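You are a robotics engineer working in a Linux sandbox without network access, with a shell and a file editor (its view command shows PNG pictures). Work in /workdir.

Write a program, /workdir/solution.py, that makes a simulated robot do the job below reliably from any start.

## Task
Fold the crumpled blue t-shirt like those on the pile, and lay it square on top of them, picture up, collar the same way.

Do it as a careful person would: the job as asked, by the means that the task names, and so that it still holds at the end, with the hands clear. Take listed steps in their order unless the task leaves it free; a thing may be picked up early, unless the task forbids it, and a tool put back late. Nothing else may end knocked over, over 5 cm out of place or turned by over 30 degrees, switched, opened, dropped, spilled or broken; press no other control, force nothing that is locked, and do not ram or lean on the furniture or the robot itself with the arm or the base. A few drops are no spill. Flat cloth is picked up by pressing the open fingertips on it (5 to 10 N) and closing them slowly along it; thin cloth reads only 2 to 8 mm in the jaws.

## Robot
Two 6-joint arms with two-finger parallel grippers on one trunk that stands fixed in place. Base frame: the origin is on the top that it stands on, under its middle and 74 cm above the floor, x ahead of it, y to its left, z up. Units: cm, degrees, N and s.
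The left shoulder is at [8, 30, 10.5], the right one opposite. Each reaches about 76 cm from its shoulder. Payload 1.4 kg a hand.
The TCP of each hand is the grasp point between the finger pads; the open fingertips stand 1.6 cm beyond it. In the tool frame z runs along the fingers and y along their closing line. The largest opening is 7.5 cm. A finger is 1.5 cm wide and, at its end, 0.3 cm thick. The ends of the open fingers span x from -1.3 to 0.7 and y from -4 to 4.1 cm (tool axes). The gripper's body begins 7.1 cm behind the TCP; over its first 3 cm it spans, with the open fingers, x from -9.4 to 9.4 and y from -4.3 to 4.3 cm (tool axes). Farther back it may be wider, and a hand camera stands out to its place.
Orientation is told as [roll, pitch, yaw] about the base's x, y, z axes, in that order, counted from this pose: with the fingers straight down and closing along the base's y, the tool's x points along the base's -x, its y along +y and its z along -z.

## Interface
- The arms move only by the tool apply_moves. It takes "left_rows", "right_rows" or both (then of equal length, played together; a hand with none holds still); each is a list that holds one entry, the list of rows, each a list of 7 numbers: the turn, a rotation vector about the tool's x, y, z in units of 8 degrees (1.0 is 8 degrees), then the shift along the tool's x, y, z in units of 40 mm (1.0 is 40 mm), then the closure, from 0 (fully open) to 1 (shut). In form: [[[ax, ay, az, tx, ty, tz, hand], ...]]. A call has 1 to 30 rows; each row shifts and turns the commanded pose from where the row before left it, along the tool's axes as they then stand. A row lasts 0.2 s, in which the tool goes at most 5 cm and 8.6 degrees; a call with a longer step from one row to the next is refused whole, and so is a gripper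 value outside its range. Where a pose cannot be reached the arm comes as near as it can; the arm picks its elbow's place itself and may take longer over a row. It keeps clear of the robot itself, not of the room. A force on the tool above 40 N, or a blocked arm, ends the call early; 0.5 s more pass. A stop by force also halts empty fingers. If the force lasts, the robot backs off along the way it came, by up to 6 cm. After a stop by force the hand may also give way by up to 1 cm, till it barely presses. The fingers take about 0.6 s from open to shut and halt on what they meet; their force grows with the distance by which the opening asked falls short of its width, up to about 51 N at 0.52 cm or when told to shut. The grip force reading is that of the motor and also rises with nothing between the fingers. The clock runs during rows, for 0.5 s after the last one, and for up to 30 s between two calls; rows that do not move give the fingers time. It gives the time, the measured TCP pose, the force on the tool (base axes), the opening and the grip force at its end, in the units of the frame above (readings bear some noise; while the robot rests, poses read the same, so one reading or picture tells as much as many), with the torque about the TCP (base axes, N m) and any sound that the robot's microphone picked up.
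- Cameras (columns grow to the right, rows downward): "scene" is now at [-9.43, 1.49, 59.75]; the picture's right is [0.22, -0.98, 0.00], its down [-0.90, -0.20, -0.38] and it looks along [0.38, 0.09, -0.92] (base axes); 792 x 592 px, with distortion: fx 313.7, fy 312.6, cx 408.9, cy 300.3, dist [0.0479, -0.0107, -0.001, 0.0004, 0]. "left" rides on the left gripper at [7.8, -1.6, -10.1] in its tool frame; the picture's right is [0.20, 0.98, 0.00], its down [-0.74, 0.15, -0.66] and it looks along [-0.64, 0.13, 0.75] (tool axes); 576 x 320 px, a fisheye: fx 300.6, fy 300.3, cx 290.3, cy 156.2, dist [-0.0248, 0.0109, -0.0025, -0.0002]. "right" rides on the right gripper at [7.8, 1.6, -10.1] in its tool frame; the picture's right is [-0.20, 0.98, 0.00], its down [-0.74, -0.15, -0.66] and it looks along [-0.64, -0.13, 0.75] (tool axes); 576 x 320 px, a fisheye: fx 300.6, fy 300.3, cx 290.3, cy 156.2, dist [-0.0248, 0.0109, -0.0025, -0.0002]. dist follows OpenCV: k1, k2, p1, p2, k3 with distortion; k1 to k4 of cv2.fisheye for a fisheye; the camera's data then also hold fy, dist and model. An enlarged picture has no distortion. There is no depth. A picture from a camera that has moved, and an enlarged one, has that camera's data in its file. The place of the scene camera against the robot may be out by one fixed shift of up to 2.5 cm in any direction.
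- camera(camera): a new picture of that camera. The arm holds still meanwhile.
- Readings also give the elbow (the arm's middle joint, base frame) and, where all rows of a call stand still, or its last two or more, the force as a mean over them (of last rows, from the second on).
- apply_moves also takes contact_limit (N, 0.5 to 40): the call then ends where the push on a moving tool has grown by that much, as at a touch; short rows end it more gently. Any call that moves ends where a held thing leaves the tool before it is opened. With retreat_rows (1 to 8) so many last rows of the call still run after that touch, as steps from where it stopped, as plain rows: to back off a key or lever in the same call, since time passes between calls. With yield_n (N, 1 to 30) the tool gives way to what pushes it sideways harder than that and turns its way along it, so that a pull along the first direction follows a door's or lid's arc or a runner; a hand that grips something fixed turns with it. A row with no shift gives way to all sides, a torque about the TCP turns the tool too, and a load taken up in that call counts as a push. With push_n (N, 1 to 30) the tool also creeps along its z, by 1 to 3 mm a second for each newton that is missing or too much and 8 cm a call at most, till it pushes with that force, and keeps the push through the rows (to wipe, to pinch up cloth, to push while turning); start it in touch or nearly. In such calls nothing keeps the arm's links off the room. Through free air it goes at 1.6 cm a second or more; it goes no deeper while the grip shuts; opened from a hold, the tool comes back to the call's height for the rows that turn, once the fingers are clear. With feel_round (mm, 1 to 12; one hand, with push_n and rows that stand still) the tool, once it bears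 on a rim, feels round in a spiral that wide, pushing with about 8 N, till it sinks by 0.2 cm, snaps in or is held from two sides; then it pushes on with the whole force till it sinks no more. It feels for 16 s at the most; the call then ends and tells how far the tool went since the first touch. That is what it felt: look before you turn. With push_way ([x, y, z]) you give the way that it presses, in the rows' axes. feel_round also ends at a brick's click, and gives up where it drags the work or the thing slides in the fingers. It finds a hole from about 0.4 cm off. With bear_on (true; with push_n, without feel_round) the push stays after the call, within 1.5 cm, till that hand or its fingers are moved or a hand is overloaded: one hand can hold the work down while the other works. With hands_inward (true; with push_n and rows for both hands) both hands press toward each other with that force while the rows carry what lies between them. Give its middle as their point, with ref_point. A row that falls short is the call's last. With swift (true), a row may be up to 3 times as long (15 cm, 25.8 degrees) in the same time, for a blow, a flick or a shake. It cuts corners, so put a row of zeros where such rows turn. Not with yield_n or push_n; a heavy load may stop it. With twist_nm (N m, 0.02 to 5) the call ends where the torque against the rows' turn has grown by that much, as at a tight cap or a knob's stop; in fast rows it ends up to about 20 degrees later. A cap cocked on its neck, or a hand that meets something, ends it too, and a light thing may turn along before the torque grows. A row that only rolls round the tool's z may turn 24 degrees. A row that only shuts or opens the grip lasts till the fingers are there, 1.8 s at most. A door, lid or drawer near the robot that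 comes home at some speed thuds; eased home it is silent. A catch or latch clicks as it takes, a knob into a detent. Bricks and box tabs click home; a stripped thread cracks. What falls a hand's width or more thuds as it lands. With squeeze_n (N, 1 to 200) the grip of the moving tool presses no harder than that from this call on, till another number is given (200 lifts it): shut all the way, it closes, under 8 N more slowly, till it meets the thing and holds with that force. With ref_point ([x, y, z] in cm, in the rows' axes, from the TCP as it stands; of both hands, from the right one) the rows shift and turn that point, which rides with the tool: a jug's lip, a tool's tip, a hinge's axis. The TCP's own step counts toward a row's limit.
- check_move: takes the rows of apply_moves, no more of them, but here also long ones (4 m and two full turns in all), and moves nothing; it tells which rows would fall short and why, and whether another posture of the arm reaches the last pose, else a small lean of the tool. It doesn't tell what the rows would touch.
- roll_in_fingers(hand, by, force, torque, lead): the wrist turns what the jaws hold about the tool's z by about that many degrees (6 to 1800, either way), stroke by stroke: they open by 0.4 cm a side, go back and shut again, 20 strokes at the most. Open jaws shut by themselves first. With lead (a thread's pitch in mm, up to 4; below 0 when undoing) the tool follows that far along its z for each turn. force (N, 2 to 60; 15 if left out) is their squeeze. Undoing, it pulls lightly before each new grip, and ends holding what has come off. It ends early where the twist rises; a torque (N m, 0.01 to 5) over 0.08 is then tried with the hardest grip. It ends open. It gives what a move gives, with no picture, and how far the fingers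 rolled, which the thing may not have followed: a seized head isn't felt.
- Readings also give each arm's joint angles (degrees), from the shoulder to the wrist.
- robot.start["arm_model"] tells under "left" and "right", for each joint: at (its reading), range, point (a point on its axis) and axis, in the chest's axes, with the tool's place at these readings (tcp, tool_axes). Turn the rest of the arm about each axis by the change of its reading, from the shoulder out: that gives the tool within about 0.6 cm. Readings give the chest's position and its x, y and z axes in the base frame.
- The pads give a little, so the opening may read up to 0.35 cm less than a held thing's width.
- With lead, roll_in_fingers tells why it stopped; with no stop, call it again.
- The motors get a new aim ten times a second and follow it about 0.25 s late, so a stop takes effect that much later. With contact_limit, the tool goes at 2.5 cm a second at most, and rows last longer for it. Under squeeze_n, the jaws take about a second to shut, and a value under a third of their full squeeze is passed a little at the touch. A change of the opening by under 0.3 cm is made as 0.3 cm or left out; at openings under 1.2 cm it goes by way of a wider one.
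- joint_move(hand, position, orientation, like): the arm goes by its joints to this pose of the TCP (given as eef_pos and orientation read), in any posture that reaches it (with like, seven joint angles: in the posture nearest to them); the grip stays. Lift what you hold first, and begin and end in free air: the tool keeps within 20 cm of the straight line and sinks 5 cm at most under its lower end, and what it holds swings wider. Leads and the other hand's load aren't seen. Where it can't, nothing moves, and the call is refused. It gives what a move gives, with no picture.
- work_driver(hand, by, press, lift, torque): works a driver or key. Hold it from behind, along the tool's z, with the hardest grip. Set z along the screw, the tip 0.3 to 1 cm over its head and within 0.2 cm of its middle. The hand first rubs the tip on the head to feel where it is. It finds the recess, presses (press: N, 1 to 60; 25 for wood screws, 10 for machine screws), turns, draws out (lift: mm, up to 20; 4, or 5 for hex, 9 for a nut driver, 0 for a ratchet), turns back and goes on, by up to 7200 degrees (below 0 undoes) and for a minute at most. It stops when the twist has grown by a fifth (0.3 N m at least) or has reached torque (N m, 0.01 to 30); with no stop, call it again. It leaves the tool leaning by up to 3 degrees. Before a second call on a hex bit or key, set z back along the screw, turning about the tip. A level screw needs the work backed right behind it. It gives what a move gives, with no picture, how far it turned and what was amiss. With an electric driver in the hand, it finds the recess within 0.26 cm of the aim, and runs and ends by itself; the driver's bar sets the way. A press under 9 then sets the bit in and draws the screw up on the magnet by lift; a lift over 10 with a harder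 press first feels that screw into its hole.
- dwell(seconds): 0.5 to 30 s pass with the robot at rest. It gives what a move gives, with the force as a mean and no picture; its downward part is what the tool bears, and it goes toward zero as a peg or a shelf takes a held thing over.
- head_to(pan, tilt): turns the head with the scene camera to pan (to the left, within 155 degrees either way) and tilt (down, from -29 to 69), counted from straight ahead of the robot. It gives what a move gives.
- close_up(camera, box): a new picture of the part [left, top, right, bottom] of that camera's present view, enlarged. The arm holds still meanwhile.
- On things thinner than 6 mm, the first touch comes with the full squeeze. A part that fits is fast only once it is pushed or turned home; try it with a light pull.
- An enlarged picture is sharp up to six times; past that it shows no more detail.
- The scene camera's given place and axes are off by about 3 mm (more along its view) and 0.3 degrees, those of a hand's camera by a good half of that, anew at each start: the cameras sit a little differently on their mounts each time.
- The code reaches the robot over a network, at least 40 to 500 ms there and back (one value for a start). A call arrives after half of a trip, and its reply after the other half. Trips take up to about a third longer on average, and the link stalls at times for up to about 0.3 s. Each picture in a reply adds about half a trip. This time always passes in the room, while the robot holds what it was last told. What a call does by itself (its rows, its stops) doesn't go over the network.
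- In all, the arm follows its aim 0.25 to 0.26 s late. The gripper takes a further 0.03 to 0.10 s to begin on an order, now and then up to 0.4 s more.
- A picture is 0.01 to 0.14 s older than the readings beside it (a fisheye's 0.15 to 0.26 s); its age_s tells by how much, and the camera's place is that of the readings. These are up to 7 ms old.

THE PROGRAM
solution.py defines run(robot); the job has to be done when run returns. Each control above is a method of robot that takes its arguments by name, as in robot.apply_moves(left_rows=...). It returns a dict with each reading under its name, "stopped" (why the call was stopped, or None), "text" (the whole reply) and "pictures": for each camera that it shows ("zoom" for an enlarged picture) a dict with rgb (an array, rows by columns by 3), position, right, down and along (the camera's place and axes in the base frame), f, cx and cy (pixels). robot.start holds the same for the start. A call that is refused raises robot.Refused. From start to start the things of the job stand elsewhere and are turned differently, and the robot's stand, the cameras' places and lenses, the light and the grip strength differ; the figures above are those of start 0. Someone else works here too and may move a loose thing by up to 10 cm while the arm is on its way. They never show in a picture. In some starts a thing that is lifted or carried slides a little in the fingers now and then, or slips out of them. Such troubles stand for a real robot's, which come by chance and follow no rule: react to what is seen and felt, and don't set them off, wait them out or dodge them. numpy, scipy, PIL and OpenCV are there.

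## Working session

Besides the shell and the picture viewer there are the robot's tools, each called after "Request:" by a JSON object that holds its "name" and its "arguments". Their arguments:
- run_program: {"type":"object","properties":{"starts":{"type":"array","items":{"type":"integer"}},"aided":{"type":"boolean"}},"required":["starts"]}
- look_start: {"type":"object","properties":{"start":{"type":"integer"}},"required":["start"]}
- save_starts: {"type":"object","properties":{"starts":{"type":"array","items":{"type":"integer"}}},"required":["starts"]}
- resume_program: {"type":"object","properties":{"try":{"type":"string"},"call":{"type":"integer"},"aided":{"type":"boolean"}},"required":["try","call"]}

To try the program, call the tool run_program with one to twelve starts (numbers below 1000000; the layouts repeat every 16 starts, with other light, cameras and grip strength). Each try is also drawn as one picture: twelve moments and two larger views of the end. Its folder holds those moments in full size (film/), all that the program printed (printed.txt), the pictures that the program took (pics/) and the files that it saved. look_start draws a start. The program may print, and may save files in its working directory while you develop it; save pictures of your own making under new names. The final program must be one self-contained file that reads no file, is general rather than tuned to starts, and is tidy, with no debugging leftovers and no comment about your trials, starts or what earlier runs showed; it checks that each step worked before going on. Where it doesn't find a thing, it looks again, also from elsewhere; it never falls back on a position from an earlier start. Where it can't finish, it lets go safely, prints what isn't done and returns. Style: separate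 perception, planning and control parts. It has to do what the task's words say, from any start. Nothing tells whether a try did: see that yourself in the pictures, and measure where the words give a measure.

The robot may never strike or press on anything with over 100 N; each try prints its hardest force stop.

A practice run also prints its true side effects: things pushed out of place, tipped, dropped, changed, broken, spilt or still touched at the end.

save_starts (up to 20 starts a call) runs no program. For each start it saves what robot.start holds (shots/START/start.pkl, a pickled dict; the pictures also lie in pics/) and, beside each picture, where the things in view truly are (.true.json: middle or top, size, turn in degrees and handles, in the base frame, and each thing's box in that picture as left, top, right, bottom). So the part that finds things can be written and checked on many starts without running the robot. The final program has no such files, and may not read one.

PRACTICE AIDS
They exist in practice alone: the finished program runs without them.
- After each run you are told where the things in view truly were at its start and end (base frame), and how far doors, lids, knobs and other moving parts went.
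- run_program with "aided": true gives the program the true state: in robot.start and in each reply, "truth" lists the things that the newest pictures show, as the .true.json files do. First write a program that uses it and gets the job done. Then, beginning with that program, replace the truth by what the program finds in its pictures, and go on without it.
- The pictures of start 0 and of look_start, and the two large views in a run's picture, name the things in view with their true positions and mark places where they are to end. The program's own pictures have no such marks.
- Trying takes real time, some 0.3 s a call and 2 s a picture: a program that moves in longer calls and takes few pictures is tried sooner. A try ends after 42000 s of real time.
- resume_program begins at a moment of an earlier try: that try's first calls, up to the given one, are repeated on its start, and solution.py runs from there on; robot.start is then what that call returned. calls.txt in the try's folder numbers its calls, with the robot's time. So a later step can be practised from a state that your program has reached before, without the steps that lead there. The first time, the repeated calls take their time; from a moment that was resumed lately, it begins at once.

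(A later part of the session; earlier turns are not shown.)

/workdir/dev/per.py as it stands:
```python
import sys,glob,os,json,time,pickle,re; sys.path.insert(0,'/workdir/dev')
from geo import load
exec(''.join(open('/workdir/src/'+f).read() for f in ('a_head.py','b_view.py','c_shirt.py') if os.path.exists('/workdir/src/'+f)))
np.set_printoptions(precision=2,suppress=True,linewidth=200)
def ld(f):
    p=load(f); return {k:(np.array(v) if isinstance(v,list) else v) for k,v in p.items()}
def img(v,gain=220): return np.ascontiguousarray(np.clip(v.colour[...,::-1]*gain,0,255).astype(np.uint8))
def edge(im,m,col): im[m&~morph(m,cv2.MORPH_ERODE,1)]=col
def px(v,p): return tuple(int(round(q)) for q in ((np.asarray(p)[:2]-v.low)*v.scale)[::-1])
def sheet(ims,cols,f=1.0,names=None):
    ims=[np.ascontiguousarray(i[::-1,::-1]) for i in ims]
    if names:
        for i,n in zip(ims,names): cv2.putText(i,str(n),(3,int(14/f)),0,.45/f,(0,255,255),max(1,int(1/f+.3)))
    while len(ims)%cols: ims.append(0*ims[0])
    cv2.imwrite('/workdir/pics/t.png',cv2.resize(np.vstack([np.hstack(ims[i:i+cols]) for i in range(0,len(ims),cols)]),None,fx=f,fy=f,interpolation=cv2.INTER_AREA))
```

```bash
cd /workdir; md5sum solution.py; ls runs | tail -15; ls runs/057_start1004; cat dev/see.py | head -80
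```

```text
39ef1c209c47f0a0a981c3e8b82aadd1  solution.py
056_start130
056_start301
056_start317
057_start1002
057_start1003
057_start1004
057_start1005
057_start1006
057_start1007
057_start1008
057_start1009
057_start1010
057_start1011
057_start1012
057_start1013
calls.txt
film
film.png
pics
printed.txt
solution.py
# see.py cols scale  run_glob[:looks] ...   montage of looks with marks
exec(open('/workdir/dev/per.py').read())
def log(*a): pass
LOW,HIGH=np.array([2.,-38]),np.array([66.,46])
def objs(d):
    room=Room(); t=Table.__new__(Table); t.white,t.edge=d['white'],d['edge']; room.table=t
    p=Pile.__new__(Pile); p.__dict__.update(d['pile']); room.pile=p; return room
def sight_of(d):
    room=objs(d); pic,low,high=d['pics'][-1]
    v=TopView(pic,room.table,low,high,10,0.4)
    ps=v.patches(v.cloth&~room.pile.hides(v.xy,0.8),50)
    return Sight(v,ps[0],room),room
def marks(run):
    m={}
    if os.path.exists(run+'/marks.txt'):
        for l in open(run+'/marks.txt'):
            k,label,g=json.loads(l); m.setdefault(k,[]).append((label,g))
    return m
def tile(f,scale=5):
    d=pickle.load(open(f,'rb')); run=os.path.dirname(f); k=int(f[-6:-4]); s,room=sight_of(d)
    v=TopView(d['pics'][0][0],room.table,LOW,HIGH,scale,0.4); im=img(v)
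    z=TopView(d['pics'][-1][0],room.table,LOW,HIGH,scale,0.4); lo,hi=d['pics'][-1][1:]
    m=((v.xy>lo)&(v.xy<hi)).all(-1); im[m]=img(z)[m]
    im=np.ascontiguousarray((255*(im/255.)**0.7).astype(np.uint8))
    for p,st,fr in zip(s.outline.points[::2],s.outline.stitch[::2],s.free[::2]):
        if st>0.03: cv2.circle(im,px(v,p),1,(0,255,255),-1)
    t=d.get('truth')
    if t:
        for i,c in enumerate(t['own_corners']): cv2.circle(im,px(v,c),3,(0,0,255) if i<2 else (0,160,0),-1)
        cv2.circle(im,px(v,t['neck']),3,(255,255,255),-1)
    lab=''
    for label,g in marks(run).get(k,[]):
        lab+=' '+label
        for side,(x,y,yaw,*_) in g.items():
            col=(255,0,255) if side=='left' else (0,140,255); c=np.array([x,y]); u=unit(yaw+90)*1.8
            cv2.line(im,px(v,c-u),px(v,c+u),col,2); cv2.line(im,px(v,c),px(v,c+unit(yaw)*1.5),col,1)
    return im,f"{run.split('/')[-1].replace('_start','s')} #{k}{lab} t{d['t']:.0f}"
if __name__=='__main__':
    files=[]
    for a in sys.argv[3:]:
        pat,_,ks=a.partition(':')
        for run in sorted(glob.glob('/workdir/runs/'+pat),key=lambda r:[int(x) for x in re.findall(r'\d+',r)]):
            fs=sorted(glob.glob(run+'/look*.pkl'))
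            if ks: fs=[fs[int(k)-(int(k)>0)] for k in ks.split(',') if len(fs)>=abs(int(k))]
            files+=fs
    ts=[tile(f,float(sys.argv[2])) for f in files]
    sheet([t[0] for t in ts],int(sys.argv[1]),1.0,[t[1] for t in ts])
```

```bash
cd /workdir; for s in 1002 1003 1004 1005 1006 1007 1008 1009 1010 1011 1012 1013; do echo "== $s"; cat runs/057_start$s/printed.txt | head -20; ls runs/057_start$s/pics | tail -6 | tr '\n' ' '; echo; ls runs/057_start$s/film | tr '\n' ' '; echo; done; grep -rl "22:20" --include=*.txt --include=*.md . 2>/dev/null | head
```

```text
== 1002
Done: the shirt lies folded on the pile.
641_zoom.json 641_zoom.png 642_zoom.json 642_zoom.png 689_zoom.json 689_zoom.png 
00_0s.png 01_32s.png 02_72s.png 03_119s.png 04_176s.png 05_253s.png 06_354s.png 07_494s.png 08_651s.png 09_806s.png 10_947s.png 11_1092s.png 
== 1003
Done: the shirt lies folded on the pile.
721_zoom.json 721_zoom.png 722_zoom.json 722_zoom.png 767_zoom.json 767_zoom.png 
00_0s.png 01_32s.png 02_82s.png 03_124s.png 04_180s.png 05_256s.png 06_410s.png 07_573s.png 08_709s.png 09_831s.png 10_1032s.png 11_1190s.png 
== 1004
Done: the shirt lies folded on the pile.
788_zoom.json 788_zoom.png 789_zoom.json 789_zoom.png 834_zoom.json 834_zoom.png 
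00_0s.png 01_33s.png 02_77s.png 03_120s.png 04_202s.png 05_284s.png 06_445s.png 07_615s.png 08_771s.png 09_904s.png 10_1112s.png 11_1294s.png 
== 1005
Done: the shirt lies folded on the pile.
993_scene.json 993_scene.png 994_zoom.json 994_zoom.png 995_zoom.json 995_zoom.png 
00_0s.png 01_51s.png 02_88s.png 03_174s.png 04_346s.png 05_542s.png 06_677s.png 07_938s.png 08_1288s.png 09_1382s.png 10_1416s.png 11_1445s.png 
== 1006
Done: the shirt lies folded on the pile.
132_zoom.json 132_zoom.png 133_zoom.json 133_zoom.png 182_zoom.json 182_zoom.png 
00_0s.png 01_13s.png 02_23s.png 03_42s.png 04_67s.png 05_86s.png 06_108s.png 07_125s.png 08_149s.png 09_179s.png 10_204s.png 11_230s.png 
== 1007
Done: the shirt lies folded on the pile.
140_zoom.json 140_zoom.png 141_zoom.json 141_zoom.png 191_zoom.json 191_zoom.png 
00_0s.png 01_13s.png 02_40s.png 03_53s.png 04_76s.png 05_92s.png 06_114s.png 07_141s.png 08_166s.png 09_187s.png 10_225s.png 11_264s.png 
== 1008
Done: the shirt lies folded on the pile.
132_zoom.json 132_zoom.png 133_zoom.json 133_zoom.png 183_zoom.json 183_zoom.png 
00_0s.png 01_12s.png 02_31s.png 03_55s.png 04_79s.png 05_96s.png 06_113s.png 07_134s.png 08_162s.png 09_195s.png 10_232s.png 11_258s.png 
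== 1009
Done: the shirt lies folded on the pile.
270_zoom.json 270_zoom.png 271_zoom.json 271_zoom.png 317_zoom.json 317_zoom.png 
00_0s.png 01_25s.png 02_56s.png 03_83s.png 04_111s.png 05_150s.png 06_190s.png 07_246s.png 08_310s.png 09_384s.png 10_481s.png 11_565s.png 
== 1010
Done: the shirt lies folded on the pile.
321_zoom.json 321_zoom.png 322_zoom.json 322_zoom.png 368_zoom.json 368_zoom.png 
00_0s.png 01_19s.png 02_47s.png 03_80s.png 04_106s.png 05_146s.png 06_178s.png 07_222s.png 08_279s.png 09_348s.png 10_436s.png 11_533s.png 
== 1011
Done: the shirt lies folded on the pile.
136_zoom.json 136_zoom.png 137_zoom.json 137_zoom.png 186_zoom.json 186_zoom.png 
00_0s.png 01_13s.png 02_32s.png 03_49s.png 04_72s.png 05_89s.png 06_113s.png 07_140s.png 08_165s.png 09_186s.png 10_225s.png 11_263s.png 
== 1012
Done: the shirt lies folded on the pile.
408_zoom.json 408_zoom.png 409_zoom.json 409_zoom.png 457_zoom.json 457_zoom.png 
00_0s.png 01_19s.png 02_56s.png 03_80s.png 04_108s.png 05_163s.png 06_207s.png 07_295s.png 08_369s.png 09_461s.png 10_643s.png 11_688s.png 
== 1013
Done: the shirt lies folded on the pile.
282_zoom.json 282_zoom.png 283_zoom.json 283_zoom.png 330_zoom.json 330_zoom.png 
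00_0s.png 01_21s.png 02_47s.png 03_72s.png 04_102s.png 05_137s.png 06_162s.png 07_209s.png 08_265s.png 09_333s.png 10_417s.png 11_497s.png 
```

View /workdir/runs/057_start1004/film.png

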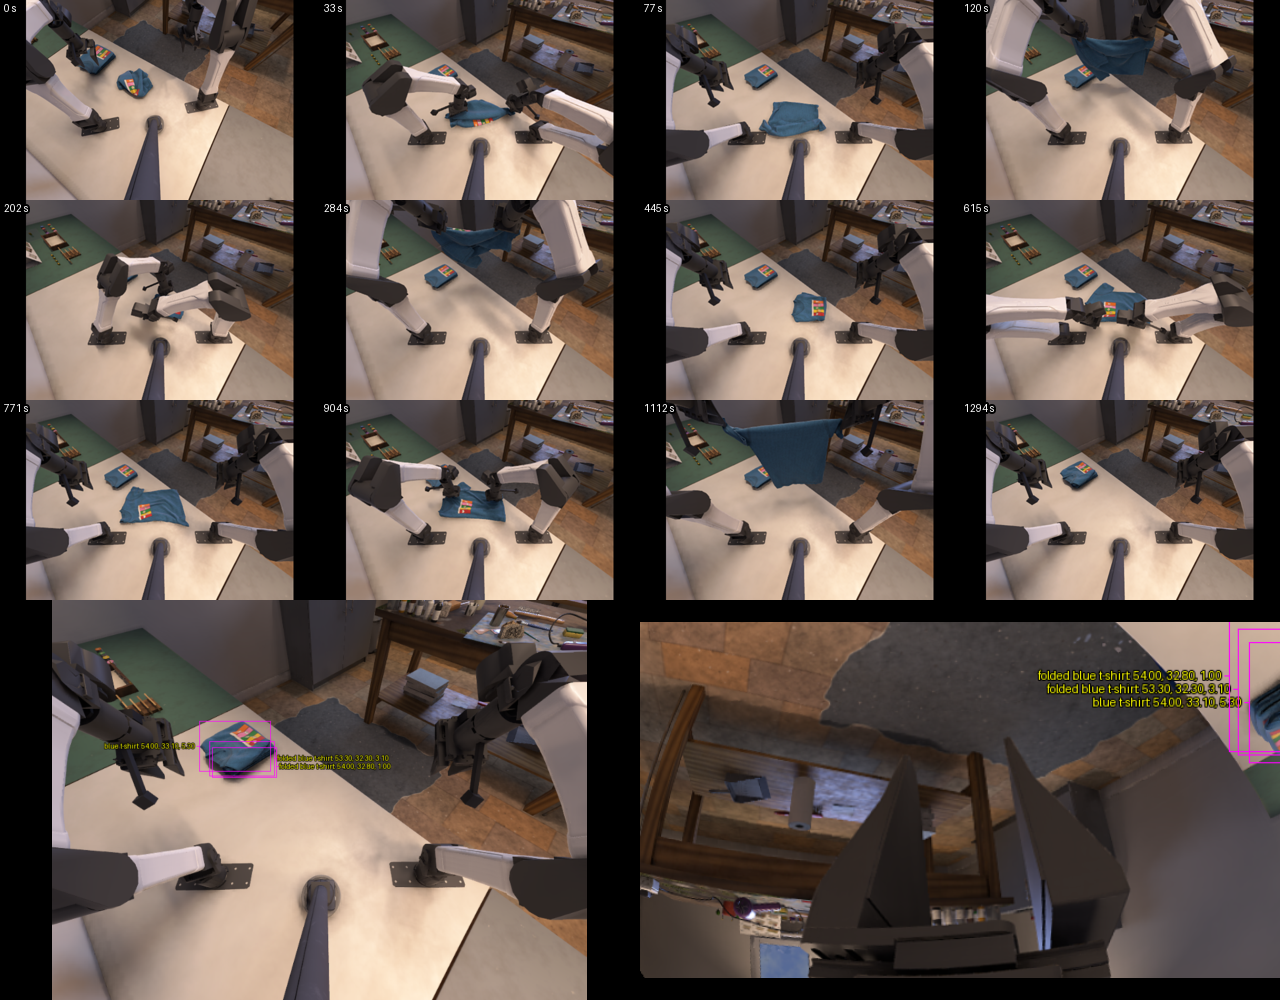

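```bash
cd /workdir; ls runs/057_start1004/pics | head -20; cat runs/057_start1004/pics/834_zoom.json; echo; head -12 runs/057_start1004/calls.txt | cut -c1-200; tail -5 runs/057_start1004/calls.txt | cut -c1-300; cat dev/per.py; cat dev/st.py; grep -n "^class \|^def " solution.py
```

```text
000_left.json
000_left.png
000_right.json
000_right.png
000_scene.json
000_scene.png
007_scene.json
007_scene.png
008_zoom.json
008_zoom.png
009_zoom.json
009_zoom.png
010_zoom.json
010_zoom.png
011_zoom.json
011_zoom.png
023_zoom.json
023_zoom.png
024_zoom.json
024_zoom.png
{"position": [-7.79, -0.01, 60.96], "right": [-0.002, -1.0, 0.0], "down": [-0.8488, 0.0017, -0.5288], "along": [0.5288, -0.001, -0.8488], "f": 1134.7, "cx": 913.7, "cy": 532.3, "age_s": 0.018}
1 0.1 s check_move
2 2.7 s apply_moves
3 3.5 s joint_move
4 4.4 s joint_move
5 5.6 s head_to
6 5.8 s camera
7 5.9 s close_up
8 6.3 s close_up
9 6.8 s close_up
10 7.2 s close_up
11 7.4 s check_move
12 11.4 s apply_moves
770 1286.4 s check_move
771 1287.2 s apply_moves
772 1287.4 s check_move
773 1293.4 s apply_moves
774 1293.5 s close_up
import sys,glob,os,json,time,pickle,re; sys.path.insert(0,'/workdir/dev')
from geo import load
exec(''.join(open('/workdir/src/'+f).read() for f in ('a_head.py','b_view.py','c_shirt.py') if os.path.exists('/workdir/src/'+f)))
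np.set_printoptions(precision=2,suppress=True,linewidth=200)
def ld(f):
    p=load(f); return {k:(np.array(v) if isinstance(v,list) else v) for k,v in p.items()}
def img(v,gain=220): return np.ascontiguousarray(np.clip(v.colour[...,::-1]*gain,0,255).astype(np.uint8))
def edge(im,m,col): im[m&~morph(m,cv2.MORPH_ERODE,1)]=col
def px(v,p): return tuple(int(round(q)) for q in ((np.asarray(p)[:2]-v.low)*v.scale)[::-1])
def sheet(ims,cols,f=1.0,names=None):
    ims=[np.ascontiguousarray(i[::-1,::-1]) for i in ims]
    if names:
        for i,n in zip(ims,names): cv2.putText(i,str(n),(3,int(14/f)),0,.45/f,(0,255,255),max(1,int(1/f+.3)))
    while len(ims)%cols: ims.append(0*ims[0])
    cv2.imwrite('/workdir/pics/t.png',cv2.resize(np.vstack([np.hstack(ims[i:i+cols]) for i in range(0,len(ims),cols)]),None,fx=f,fy=f,interpolation=cv2.INTER_AREA))
import sys
args=sys.argv[1:]; sys.argv=sys.argv[:1]
src=open('/workdir/dev/see.py').read().split("if __name__")[0]; exec(src)
ims=[];names=[]
for pat in args:
  for r in sorted(glob.glob('/workdir/runs/'+pat),key=lambda r:[int(x) for x in re.findall(r'\d+',r)]):
    for k,ms in marks(r).items():
      if not any(l in('done','review') for l,_ in ms): continue
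      d=pickle.load(open(f'{r}/look{k:02d}.pkl','rb')); room=objs(d); pile=room.pile; pic,lo,hi=d['pics'][-1]
      v=TopView(pic,room.table,lo,hi,10,pile.height+FOLDED_HEIGHT); S=Stacked(v,pile); t=d['truth']
      print(r[-12:],k,S.print.whole,'over',round(S.overhang,1),*((f'turn {S.turn:.1f} off',S.offset,'size',S.print.size) if S.print.whole else ()), *(() if not t else ('| true c',(np.array(t['centre'][:2])-pile.centre)@pile.axes,'corners',((np.array(t['corners'])[:,:2]-pile.centre)@pile.axes).round(1).tolist(),'top',t['top_z'])))
      im=img(v,300)
      box=pile.centre+(np.array([[1,1],[1,-1],[-1,-1],[-1,1]])*[9.45,11.45])@pile.axes.T
      cv2.polylines(im,[np.array([px(v,p) for p in box])],True,(0,255,255),1)
      if t:
        for c in t['corners']: cv2.circle(im,px(v,c),3,(0,0,255),-1)
      ims.append(im[40:400,40:400]); names.append(r.split('/')[-1].replace('_start','s')+f'#{k}')
sheet(ims,min(len(ims),5),1.0,names)
21:def unit(degrees):
26:def heading(v):
30:def wrap(degrees, period=360.0):
34:def norm(v):
38:def turn2(degrees):
43:def segment_distance(p, a, b):
60:def project(picture, points):
67:def raised(xy, z):
71:def sample(image, index):
75:def disc(radius):
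79:def morph(mask, operation, radius):
83:def blobs(mask, least):
90:def camera_shift(picture):
110:def rectify(picture, low, high, scale, z):
118:class Table:
147:class TopView:
178:class Print:
206:class Pile:
232:def find_pile(view, known=None):
240:class Room:
277:class Outline:
312:class Sight:
347:class Figure:
436:class Stacked:
470:def tool_axes(attitude):
478:def shortfall(values, least):
482:class ArmModel:
553:class MotionPlanner:
649:class CreasePlanner:
848:class StackPlanner:
913:class PushPlanner:
992:def goal(xy=(None, None), z=None, attitude=(None, None, None), width=None):
996:class Setback(Exception):
1000:def ask(robot, control, **arguments):
1008:class Hands:
1251:class Eye:
1282:class Job:
1616:def run(robot):
```

View /workdir/runs/057_start1004/pics/834_zoom.png

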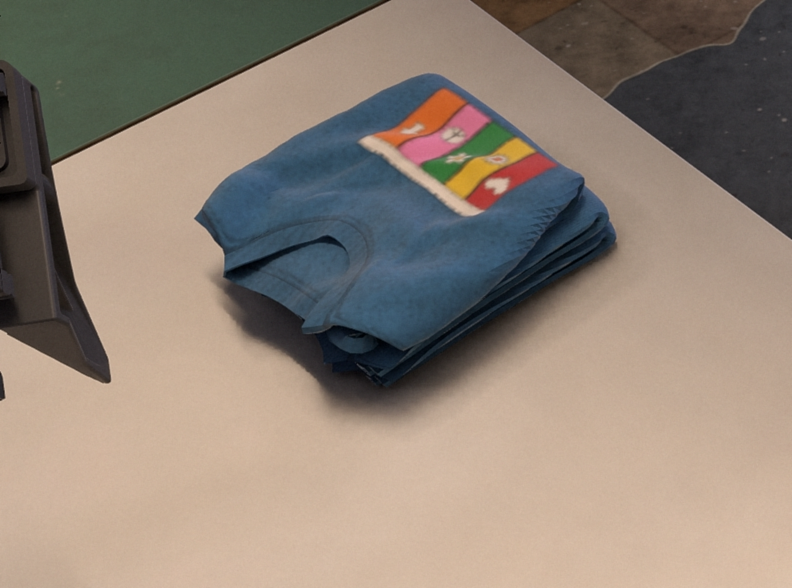

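```bash
cd /workdir; sed -n 55,275p solution.py; sed -n 436,468p solution.py; sed -n 1251,1282p solution.py
```

```text
FOLDED_SIZE = np.array([18.9, 22.9])
FOLDED_HEIGHT = 2.1
ROUNDED_EDGE = 1.3


def project(picture, points):
    offset = points - picture["position"]
    depth = np.maximum(offset @ picture["along"], 1e-3)
    return np.stack([picture["cx"] + picture["f"] * (offset @ picture["right"]) / depth,
                     picture["cy"] + picture["f"] * (offset @ picture["down"]) / depth], -1)


def raised(xy, z):
    return np.concatenate([xy, np.full(np.shape(xy)[:-1] + (1,), z)], -1)


def sample(image, index):
    return ndimage.map_coordinates(image, np.moveaxis(index, -1, 0), order=1, mode="nearest")


def disc(radius):
    return cv2.getStructuringElement(cv2.MORPH_ELLIPSE, (2 * max(1, round(radius)) + 1,) * 2)


def morph(mask, operation, radius):
    return cv2.morphologyEx(mask.astype(np.uint8), operation, disc(radius)) > 0


def blobs(mask, least):
    """The connected parts of a mask that have so many pixels, the largest first."""
    labels, _ = ndimage.label(mask)
    sizes = np.bincount(labels.ravel())
    return [labels == k for k in np.argsort(-sizes) if k and sizes[k] >= least]


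def camera_shift(picture):
    """The error of the camera's given place, from the inner ends of the arms' foot plates."""
    grey = cv2.GaussianBlur(np.log(picture["rgb"].mean(2).astype(np.float32) + 20), (0, 0), 1.2)
    along, across = np.linspace(20.8, 24.5, 6), np.linspace(3.5, 8.5, 12)
    edge = [(2.5, y, 0.0, -1, 0) for y in along] + [(9.5, y, 0.4, 1, 0) for y in along] + [(x, 20.0, 0.0, 0, -1) for x in across]
    edge = np.vstack([edge, np.array(edge) * [1, -1, 1, 1, -1]])
    points, normals = edge[:, :3], raised(edge[:, 3:], 0.0)

    def contrast(shift, reach):
        outer, inner = (sample(grey, project(picture, points + k * reach * normals - shift[..., None, :])[..., ::-1]) for k in (1, -1))
        return np.minimum(outer - inner, 1.0).mean(-1)

    best = np.zeros(3)
    for span, reach in ((3.6, 0.35), (0.6, 0.1)):
        steps = np.linspace(-span, span, 25)
        shifts = best + np.stack(np.meshgrid(steps, steps, steps), -1).reshape(-1, 3)
        best = shifts[contrast(shifts, reach).argmax()]
    return best if contrast(best, 0.3) > 0.4 else None


def rectify(picture, low, high, scale, z):
    """The picture as if taken from straight above the level z: the places of its pixels and their colours."""
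    xy = np.asarray(low, float) + np.moveaxis(np.indices((np.subtract(high, low) * scale).astype(int)), 0, -1) / scale
    pixels = project(picture, raised(xy, z)).astype(np.float32)
    smooth = cv2.GaussianBlur(picture["rgb"].astype(np.float32), (0, 0), 0.7)
    return xy, cv2.remap(smooth, pixels[..., 0], pixels[..., 1], cv2.INTER_LINEAR)


class Table:
    """The colour of the table's top and its free edge."""

    LOW, HIGH = np.array([15.0, -40.0]), np.array([75.0, 38.0])

    def __init__(self, picture):
        xy, rgb = rectify(picture, self.LOW, self.HIGH, 4, 0.0)
        near = norm(xy - [15, 0]) < 22
        light = rgb.sum(-1) >= 0.72 * np.percentile(rgb[near].sum(-1), 95)
        self.white = np.median(rgb[near & light], 0)
        lightness = cv2.GaussianBlur((rgb / self.white).min(-1), (0, 0), 1.0)
        slope = np.stack(np.gradient(np.log(lightness + 0.1)), -1)
        rim = (norm(slope) > 0.03) & (ndimage.maximum_filter(lightness, 7) > 0.55) & (ndimage.minimum_filter(rgb.sum(-1), 9) > 0)
        points, outward, weight = xy[rim], heading(-slope[rim]), np.minimum(norm(slope[rim]), 0.15)

        def longest(facing):
            chosen = np.abs(wrap(outward - facing)) < 12
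            votes, offsets = np.histogram(points[chosen] @ unit(facing), np.arange(5, 90, 0.1), weights=weight[chosen])
            votes = ndimage.gaussian_filter1d(votes.astype(float), 3)
            return votes.max(), facing, offsets[votes.argmax()] + 0.05

        _, facing, offset = max(longest(facing) for facing in np.arange(-180, 180, 0.5))
        self.edge = np.r_[unit(facing), -offset]

    def margin(self, xy):
        """How far inside of the free edge these places are."""
        return -(xy @ self.edge[:2] + self.edge[2])


class TopView:
    """Colours, against the table's own, as seen from straight above. The first index runs along x, the second along y.

    Blue that shows beyond the table's edge counts only as the raised part of cloth on the table."""

    def __init__(self, picture, table, low, high, scale, z):
        self.low, self.scale, self.z, self.eye = np.array(low, float), scale, z, picture["position"]
        self.xy, rgb = rectify(picture, low, high, scale, z)
        self.colour = (rgb / table.white).astype(np.float32)
        self.hue, self.saturation, self.value = np.moveaxis(cv2.cvtColor(self.colour, cv2.COLOR_RGB2HSV), -1, 0)
        red, green, blue = np.moveaxis(cv2.GaussianBlur(self.colour, (0, 0), 0.08 * scale), -1, 0)
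        bluish = morph((blue > 1.58 * red + 0.005) & (green > 1.22 * red) & (blue > 1.12 * green), cv2.MORPH_OPEN, 0.2 * scale)
        on_table, above_table = (bluish & (table.margin(self.on_level(self.xy, level)) > 0.5) for level in (0.0, 10.0))
        as_light = blue > 0.6 * np.median(np.append(blue[on_table], 0))
        self.blue = ndimage.binary_propagation(on_table, mask=on_table | (above_table & as_light))
        dyed = (self.saturation > 0.3) & (self.value > 0.25) & ~self.blue & (table.margin(self.xy) > 0.5)
        self.dyed = morph(dyed & (ndimage.distance_transform_edt(~self.blue) < 6 * scale), cv2.MORPH_OPEN, 0.3 * scale)
        bar = morph(self.dyed, cv2.MORPH_DILATE, 2 * scale) & morph(self.blue | self.dyed, cv2.MORPH_CLOSE, 1.2 * scale)
        self.cloth = ndimage.binary_fill_holes(self.blue | self.dyed | bar)

    def at(self, image, xy):
        return sample(image.astype(np.float32), (xy - self.low) * self.scale)

    def on_level(self, xy, z):
        """Where the things that show at xy stand, if they are at the height z."""
        return self.eye[:2] + (xy - self.eye[:2]) * (self.eye[2] - z) / (self.eye[2] - self.z)

    def patches(self, mask, area):
        return blobs(mask, area * self.scale ** 2)


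class Print:
    """What shows of the picture on a shirt: five stripes, red at the left as the collar points up."""

    def __init__(self, view, cloth):
        stripes = [cloth & ~view.blue & (view.saturation > 0.25) & (view.value > 0.25) & (np.abs(wrap(view.hue - hue)) < reach)
                   for hue, reach in PRINT_HUES]
        stripes = [morph(stripe, cv2.MORPH_OPEN, 0.2 * view.scale) for stripe in stripes]
        self.stripes = {k: view.xy[s].mean(0) for k, s in enumerate(stripes) if s.sum() > 1.5 * view.scale ** 2}
        self.up = self.centre = None
        self.whole = False
        if len(self.stripes) < 2:
            return
        self.up = float(heading(np.polyfit(list(self.stripes), np.array(list(self.stripes.values())), 1)[0])) + 90
        patch = blobs(morph(cloth & ~view.blue, cv2.MORPH_OPEN, 0.4 * view.scale), 0)
        if not patch:
            return
        points = view.xy[max(patch, key=lambda part: (part & np.any(stripes, 0)).sum())]
        self.centre, self.area = points.mean(0), len(points) / view.scale ** 2
        self.whole = len(self.stripes) >= 4 and self.area > 0.7 * PRINT_SIZE.prod()
        if self.whole:
            self.up += min(np.arange(-10, 10, 0.25), key=lambda a: self.extent(points, self.up + a).prod())
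        self.size = self.extent(points, self.up)

    @staticmethod
    def extent(points, up):
        return np.ptp(np.percentile(points @ turn2(up - 90), [2, 98], axis=0), axis=0) / 0.96


class Pile:
    """The stack of folded shirts: the middle of its top, its height, and the heading of its collar.

    Its height is the one at which its outline best fits the size of a folded shirt."""

    def __init__(self, view, cloth, picture):
        self.up, self.axes, fits = picture.up, turn2(picture.up - 90), []
        for height in FOLDED_HEIGHT * np.arange(1, 7):
            foot, top = (np.percentile(view.on_level(view.xy[cloth], z) @ self.axes, [0.3, 99.7], axis=0) for z in (0.5, height - 0.7))
            low, high = np.maximum(foot[0], top[0]), np.minimum(foot[1], top[1])
            fits.append((norm(high - low + 2 * ROUNDED_EDGE - FOLDED_SIZE), height, *(low + high) / 2))
        self.misfit, self.height, across, along = min(fits)
        self.print_centre = view.on_level(picture.centre, self.height)
        self.centre = self.axes @ [(across + self.print_centre @ self.axes[:, 0]) / 2, along]
        self.shadow = spatial.ConvexHull(view.on_level(view.xy[cloth], 0.0)).equations

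    def distance(self, xy):
        """How far outside of the pile's foot these places are."""
        beyond = np.abs((xy - self.centre) @ self.axes) - FOLDED_SIZE / 2
        return norm(np.maximum(beyond, 0)) + np.minimum(beyond.max(-1), 0)

    def hides(self, xy, reach):
        """Whether the pile shows at these places of the table's top, or within reach of them."""
        return (xy @ self.shadow[:, :2].T + self.shadow[:, 2]).max(-1) < reach


def find_pile(view, known=None):
    """The patch of cloth with a whole print that best fits the size of a folded shirt; near its last place, if that is known."""
    prints = [(cloth, Print(view, cloth)) for cloth in view.patches(view.cloth, 250)]
    piles = [Pile(view, cloth, picture) for cloth, picture in prints if picture.whole]
    piles = [pile for pile in piles if (pile.misfit < 1.5 and norm(pile.centre - known.centre) < 14 if known else pile.misfit < 4.5)]
    return min(piles, key=lambda pile: pile.misfit, default=None)


class Room:
    """What the arms have to keep clear of. A wall is reckoned with behind the table."""

    TABLE_DEPTH = 75.0

    def __init__(self):
        self.table = self.pile = None

    def floor(self, xy):
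        if self.pile is None:
            return np.zeros(np.shape(xy)[:-1])
        return self.pile.height * np.clip(1 - self.pile.distance(xy) / 1.5, 0, 1)

    def wall_distance(self, xy):
        return self.TABLE_DEPTH - (self.table.margin(xy) if self.table else 0 * xy[..., 0])


# ======================================================================
# Perception: the shirt
# ======================================================================

# The flat shirt, measured from the middle of its print: across (toward the orange stripe) and toward the collar.
HALF_WIDTH = 16.0
SIDE_EDGE = 15.0
HEM_LEVEL = -26.0
NECK_HALF = 4.9
NECK_LEVEL = 16.9
WAIST_LEVEL = -5.6
HEM_INSET = 2.7

# By so much the height of a folded shirt makes its far side look farther out.
PARALLAX = 1.5

Strip = namedtuple("Strip", "waist up width length")
Packet = namedtuple("Packet", "centre up size outline")

class Stacked:
    """The shirt on the pile: where its print lies against that of the pile, and how far any cloth stands out beyond the pile."""

    def __init__(self, view, pile):
        cloth = min(view.patches(view.cloth, 100), key=lambda patch: norm(view.xy[patch] - pile.centre).min(), default=view.cloth)
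        self.print = Print(view, cloth)
        levels = np.linspace(0, view.z + 0.5, 12)
        self.overhang = np.min([pile.distance(view.on_level(view.xy[cloth], z)) for z in levels], 0).max(initial=0)
        if self.print.whole:
            self.turn = wrap(self.print.up - pile.up)
            self.offset = (self.print.centre - pile.print_centre) @ pile.axes

    def fault(self, margin):
        """What is amiss, in words, if the shirt is to lie within this share of the limits; None if it lies well."""
        if not self.print.whole:
            return "its picture does not show whole"
        if abs(self.turn) > 10 * margin:
            return "it lies askew"
        if self.overhang > 2.0 * margin or np.abs(self.offset).max() > 2.5 * margin:
            return "it is not flush with the pile's edges"
        if (np.abs(self.print.size - PRINT_SIZE) / [1.1, 1.7]).max() > margin:
            return "its top is not smooth"
        return None


# ======================================================================
# Planning: arm motion
# ======================================================================

CLEARANCES = 1.4, 2.4, 3.6
SLACK = 14.0, 20.0, 20.0
TIP = 1.6

class Eye:
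    """Takes enlarged pictures with the head's camera and corrects the camera's place."""

    def __init__(self, robot):
        self.robot, self.shift, self.wide = robot, np.zeros(3), None

    def aim(self, pan, tilt):
        ask(self.robot, "head_to", pan=pan, tilt=tilt)
        self.wide = ask(self.robot, "camera", camera="scene")["pictures"]["scene"]

    def shoot(self, low, high):
        """A picture of the part of the table between these corners."""
        corners = raised(np.array(list(itertools.product(*zip(low, high)))), 0.0)
        pixels = project({key: np.asarray(value) for key, value in self.wide.items()}, corners - self.shift)
        limit = np.array(self.wide["rgb"].shape[1::-1]) - 1
        box = np.r_[np.clip(pixels.min(0) - 8, 0, limit - 40), np.clip(pixels.max(0) + 8, 40, limit)]
        picture = ask(self.robot, "close_up", camera="scene", box=[int(v) for v in box])["pictures"]["zoom"]
        picture = {key: np.asarray(value) for key, value in picture.items()}
        return dict(picture, position=picture["position"] + self.shift)

    def calibrate(self):
        shift = camera_shift(self.shoot((-2, -30), (14, 30)))
        if shift is not None:
            self.shift = self.shift + shift
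        return shift is not None


# ======================================================================
# Control: the job
# ======================================================================

class Job:
```

```bash
cd /workdir; sed -n 1282,1640p solution.py
```

```text
class Job:
    """Looks at the shirt, does the step that its state calls for, and looks again.

    The stage tells how the last step has left it: "heap", "spread", "one side" folded, "strip", "packet", "stacked" and "over";
    or "opened" on one side, to be spread anew."""

    AREA = (0, -42), (88, 52)
    VIEWS = (0, 58), (8, 64), (-8, 54)
    STRIP_WIDTH = 17.4
    FULL_TRAIL = 39.0
    THICK = 0.62
    BOTH_LAYERS = 0.255
    ALL_LAYERS = 0.55
    WAIST_CREEP = {"left": (0.0, 0.0), "right": (0.3, 0.2)}
    LAST_RESTART, LAST_STEP = 1350.0, 1750.0

    def __init__(self, robot):
        self.eye, self.room = Eye(robot), Room()
        motion = MotionPlanner(robot.start, self.room)
        self.hands, self.steps, self.stacking = Hands(robot, motion), CreasePlanner(motion), StackPlanner(motion)
        self.stage, self.ends, self.undone = "heap", None, ["the shirt is not folded and on the pile"]
        self.regrasps = self.swaps = self.reopenings = self.misses = 0
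        self.hangings, self.thin = dict.fromkeys(SIDES, 0), []

    def survey(self):
        """Finds the camera's true place, the table and the pile. Returns whether it did."""
        with contextlib.suppress(Setback):
            self.hands.park()
        for pose in self.VIEWS:
            self.eye.aim(*pose)
            if self.eye.calibrate():
                picture = self.eye.shoot(*self.AREA)
                self.room.table = self.room.table or Table(picture)
                self.room.pile = find_pile(TopView(picture, self.room.table, *self.AREA, 5, 0.0))
                if self.room.pile:
                    return True
        return False

    def slide_pile(self, centre, up):
        """Slides the pile, push by push, to this place and heading. Returns whether it is then seen there."""
        if not self.survey():
            return False
        planner = PushPlanner(self.hands.planner, centre, up)
        for _ in range(12):
            push = planner.push()
            if push is None:
                break
            side, approach, forward, leave = push
            with contextlib.suppress(Setback):
                self.hands.move({side: approach}, speed=18)
                self.room.pile = None
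                self.hands.move({side: forward}, speed=7)
                self.hands.move({side: leave}, speed=12)
            if not self.survey():
                return False
        return planner.error(planner.state()) < 1

    def shirt_in(self, view):
        return next(iter(view.patches(view.cloth & ~self.room.pile.hides(view.xy, 0.8), 50)), None)

    def look(self):
        """Finds the pile again, and the shirt on the table; if need be, from other poses of the head."""
        for attempt, pose in enumerate(self.VIEWS):
            if attempt:
                self.eye.aim(*pose)
            view = TopView(self.eye.shoot(*self.AREA), self.room.table, *self.AREA, 5, 0.0)
            self.room.pile = find_pile(view, self.room.pile) or self.room.pile
            cloth = self.shirt_in(view)
            if cloth is not None:
                low, high = view.xy[cloth].min(0) - 3, view.xy[cloth].max(0) + 3
                view = TopView(self.eye.shoot(low, high), self.room.table, low, high, 10, 0.4)
                cloth = self.shirt_in(view)
            if cloth is not None:
                sight = Sight(view, cloth, self.room)
                self.confirm_holds(sight)
                return sight
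        raise Setback("the shirt is not in view")

    def confirm_holds(self, sight):
        """Opens a hand that feels full although the shirt is seen to lie elsewhere."""
        empty = [side for side in self.held() if norm(sight.outline.points - self.places()[side]).min() > 8]
        if empty:
            self.let_go(empty)
            raise Setback("a hand has lost the shirt")

    def lenience(self):
        """By how much the limits for a good fold are widened, as the time for doing it anew runs out."""
        return 1 + 0.6 * (self.hands.reading["t"] / self.LAST_RESTART) ** 2

    def places(self):
        return {side: self.hands.pose[side][:2] for side in SIDES}

    def held(self):
        return [side for side in SIDES if self.hands.holds(side)]

    def let_go(self, sides=SIDES, away=(0.0, 0.0)):
        self.hands.release(sides, away=away)
        self.hands.park(sides)

    def take(self, grasps, width, thinnest=None, thickest=2.5):
        """Pinches the cloth and returns the places held. Where that fails, the hands let go and avoid these places next time."""
        try:
            places = self.hands.pinch(grasps, width, thinnest or {})
            if max(self.hands.width(side) for side in grasps) > thickest:
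                raise Setback("the fingers caught too many layers")
        except Setback:
            self.steps.failed += [xy for xy, _ in grasps.values()]
            self.hands.release(list(grasps))
            raise
        self.steps.failed.clear()
        self.hangings.update(dict.fromkeys(grasps, 0))
        return places

    def trail(self, side):
        """Lets the shirt hang from one hand, draws it out across the table, and looks at it."""
        self.stage, self.regrasps = "heap", 0
        hang, lay = self.steps.trail(side, self.hands.pose[side])
        self.hands.move(hang, rest=3)
        self.hands.confirm([side])
        self.hands.move(lay, speed=18)
        self.hands.confirm([side])
        return self.look()

    def draw_out(self, side):
        """Draws the shirt out by the held end and takes the opposite end. A poor hold is then given up for the new one."""
        sight, held = self.trail(side), self.places()[side]
        grasps = self.steps.tail(OTHER[side], sight, held)
        self.take(grasps, 3.2)
        poor = norm(sight.outline.points - held).max() < self.FULL_TRAIL or self.hands.width(side) > self.THICK
        self.swaps = (self.swaps + 1) % 3 if poor else 0
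        if self.swaps:
            self.let_go([side])

    def show_tail(self, lower):
        """Lets the shirt hang between the hands, lays it so that its lower edge shows, and looks at it."""
        self.hands.move(self.steps.hang(self.places()), speed=20)
        self.hands.stretch(44.0)
        self.hands.confirm()
        self.hands.move(self.steps.show_tail(norm(self.places()["left"] - self.places()["right"]), lower), speed=16)
        self.hands.confirm()
        return self.look()

    def hang_out(self):
        """Shows the lower edge. If that is the hem, both hands let go for it; else one hand does, for a better hold."""
        self.stage, sight = "heap", self.show_tail(0)
        hem = sight.hem(whole=False)
        if hem is not None and hem[:, 0].min() < 21.5:
            sight = self.show_tail(min(25.5 - hem[:, 0].min(), 6))
            hem = sight.hem(whole=False)
        ends, self.regrasps = self.places(), self.regrasps + 1
        self.hangings = {side: count + 1 for side, count in self.hangings.items()}
        fruitless = [side for side in SIDES if self.hangings[side] >= 3][:1]
        if hem is not None:
            self.let_go()
        elif self.steps.depth(sight, ends).max() > 11 and self.regrasps < 5:
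            self.let_go(fruitless or [OTHER[self.steps.keeper(sight, ends)]])
        else:
            return self.let_go(fruitless or [max(SIDES, key=self.hands.width)])
        self.ends = ends

    def spread(self, grasps):
        hang, lay = self.steps.spread(self.take(grasps, 3.2))
        self.hands.move(hang, speed=18, rest=3)
        self.hands.confirm()
        self.hands.move(lay, speed=15)
        self.stage, self.reopenings = "spread", 0
        self.let_go()

    def tuck(self, places, stage, higher=0.0):
        """Folds under the side that is held at these places: the orange one for a strip, else the red one."""
        hang, lay, away = self.steps.tuck(places, self.STRIP_WIDTH, stage != "strip", higher)
        self.hands.move(hang, speed=14, rest=2)
        self.hands.confirm()
        self.hands.move(lay, speed=10)
        self.stage = stage
        self.let_go(away=away)

    def halve(self, strip):
        grasps = self.steps.waist_grasps(strip)
        self.take({side: (xy - self.WAIST_CREEP[side], attitude) for side, (xy, attitude) in grasps.items()}, 7.0,
                  dict.fromkeys(SIDES, self.BOTH_LAYERS))
        lift, roll = self.steps.halve(strip)
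        self.hands.move(lift, speed=12, slack=(14, 11, 24), clearances=CLEARANCES[1:])
        self.hands.confirm()
        self.hands.move(roll, speed=10, slack=(14, 11, 24), clearances=CLEARANCES[1:])
        self.stage, self.misses, self.thin = "packet", 0, []
        self.hands.release(width=3.0)
        self.hands.move({side: [goal(xy - back * unit(strip.up), self.hands.pose[side][2] + rise) for back, rise in ((0.6, 1.8), (4, 3.5))]
                         for side, xy in self.places().items()}, speed=10)
        self.hands.park()

    def clamp(self, packet, bite):
        """Takes the packet by its sides. Where the hands miss some of its layers, they let go again."""
        clamps = self.stacking.clamps(packet, bite, self.thin)
        self.misses += 1
        try:
            self.hands.clamp(clamps)
            self.thin = [side for side in SIDES if self.hands.width(side) < self.ALL_LAYERS]
            if self.thin:
                raise Setback("the fingers missed some layers of the packet")
        except Setback:
            self.hands.unclamp()
            raise

    def stack(self, packet):
        """Lays the packet on the pile and smooths it."""
        bite = self.stacking.bite(packet, self.misses)
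        self.clamp(packet, bite)
        lift, carry, lay = self.stacking.stack(packet, bite)
        self.hands.move(lift, speed=12, rest=2)
        self.hands.confirm()
        self.hands.move(carry, speed=16, rest=3)
        self.hands.confirm()
        self.hands.move(lay, speed=11, rest=2)
        self.stage = "stacked"
        self.hands.unclamp()
        self.hands.move({side: [goal(z=self.room.pile.height + 9)] for side in SIDES}, speed=12)
        for ways in self.stacking.strokes():
            self.hands.stroke(ways)
        self.hands.move({side: [goal(z=self.room.pile.height + 13)] for side in SIDES})
        self.hands.park()

    def peel(self, centre, up):
        """Draws a packet, whose print lies so, out by its top layers, and lays it by its red side so that the other one falls open."""
        grasps = self.steps.shoulder(centre, up)
        self.take(grasps, 3.5)
        grasps = self.steps.tail("right", self.trail("left"), self.places()["left"], 0.7)
        self.take(grasps, 3.2)
        self.tuck(self.places(), "opened", 4.0)

    def review(self):
        """Checks the shirt on the pile. One that is not well within the limits is taken off, while there is time to fold it anew."""
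        pile = self.room.pile
        low, high = pile.centre - 22, pile.centre + 22
        stacked = Stacked(TopView(self.eye.shoot(low, high), self.room.table, low, high, 10, pile.height + FOLDED_HEIGHT), pile)
        if self.hands.reading["t"] > self.LAST_RESTART or not stacked.fault(min(0.7 * self.lenience(), 1.0)):
            self.stage, fault = "over", stacked.fault(1.0)
            self.undone = [f"the shirt is on the pile, but {fault}"] if fault else []
        elif len(self.steps.failed) > 3:
            self.stage = "heap"
        elif stacked.print.whole:
            self.peel(stacked.print.centre, stacked.print.up)
        else:
            self.peel(pile.print_centre, pile.up)

    def fold(self, sight):
        """Does the next step of the folding, if the shirt lies well for one. Returns whether it did."""
        figure = Figure(sight)
        strip = figure.strip(self.STRIP_WIDTH, self.lenience())
        if strip:
            self.halve(strip)
            return True
        packet = figure.near is None and self.misses < 3 and figure.packet(self.lenience())
        if packet:
            self.stack(packet)
            return True
        line = figure.fold_line()
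        grasps = line and self.steps.fold_grasps(line, figure.near is None)
        if grasps:
            self.tuck(self.take(grasps, 4.6, {"right": self.BOTH_LAYERS}), "one side" if figure.near is None else "strip")
        return bool(grasps)

    def unfold(self, sight):
        """Opens a packet or a strip that has come out badly. A strip keeps its first fold, once. Returns whether it did."""
        if self.stage == "packet":
            self.peel(sight.print.centre, sight.print.up)
            return True
        grasps = self.stage == "strip" and self.steps.fold_grasps(Figure(sight).red_edge(), True)
        if grasps:
            places = self.take(grasps, 4.0)
            self.reopenings += 1
            self.tuck(places, "one side" if self.reopenings == 1 else "opened", 4.0)
        return bool(grasps)

    def advance(self):
        """Does the one step that the hands' holds and the shirt's look call for."""
        held, ends, self.ends = self.held(), self.ends, None
        if len(held) == 2:
            return self.hang_out()
        if held and not ends:
            return self.draw_out(held[0])
        if self.stage == "stacked":
            return self.review()
        sight = self.look()
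        if not held and sight.print.whole and self.stage != "opened" and (self.fold(sight) or self.unfold(sight)):
            return
        hem = sight.hem()
        grasps = hem is not None and not self.steps.failed and self.steps.hem_grasps(hem)
        if grasps:
            return self.let_go(held) if held else self.spread(grasps)
        if ends:
            grasps = self.steps.apex(sight, ends, held)
            return self.take(grasps, 3.2)
        laid_out = self.stage in ("spread", "one side", "opened")
        grasps = self.steps.sleeve(sight, self.stage == "spread") if laid_out else self.steps.loose_end(sight)
        self.take(grasps, 3.5, thickest=2.5 if laid_out or self.steps.failed else self.THICK)

    def recover(self, again):
        """After a setback the empty hands go out of the way; after two in a row, both hands put down what they hold."""
        held = self.held() if again else []
        if held:
            self.hands.lower(held)
        sides = [side for side in SIDES if again or self.stage == "stacked" or not self.hands.holds(side)]
        if sides:
            self.let_go(sides)

    def work(self):
        setbacks = 0
        while self.stage != "over" and self.hands.reading["t"] < self.LAST_STEP and setbacks < 8:
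            try:
                if setbacks:
                    self.recover(setbacks > 1)
                self.advance()
                setbacks = 0
            except Setback as setback:
                setbacks += 1
        if self.stage != "over":
            with contextlib.suppress(Setback):
                self.recover(True)

    def do(self):
        """Does the whole job. A pile that stands badly is slid to a handy place for the while."""
        if not self.survey():
            return self.undone.append("the pile of folded shirts was not found")
        home = self.room.pile
        if self.stacking.pile_is_handy():
            return self.work()
        self.slide_pile(*PushPlanner.HANDY_PLACE)
        if self.room.pile and self.stacking.pile_is_handy():
            self.work()
        if not self.slide_pile(home.centre, home.up):
            self.undone.append("the pile was not seen back in its place")


def run(robot):
    job = Job(robot)
    try:
        job.do()
    except Setback as setback:
        job.undone.append(str(setback))
    print(f"Not done: {'; '.join(job.undone)}." if job.undone else "Done: the shirt lies folded on the pile.")
```

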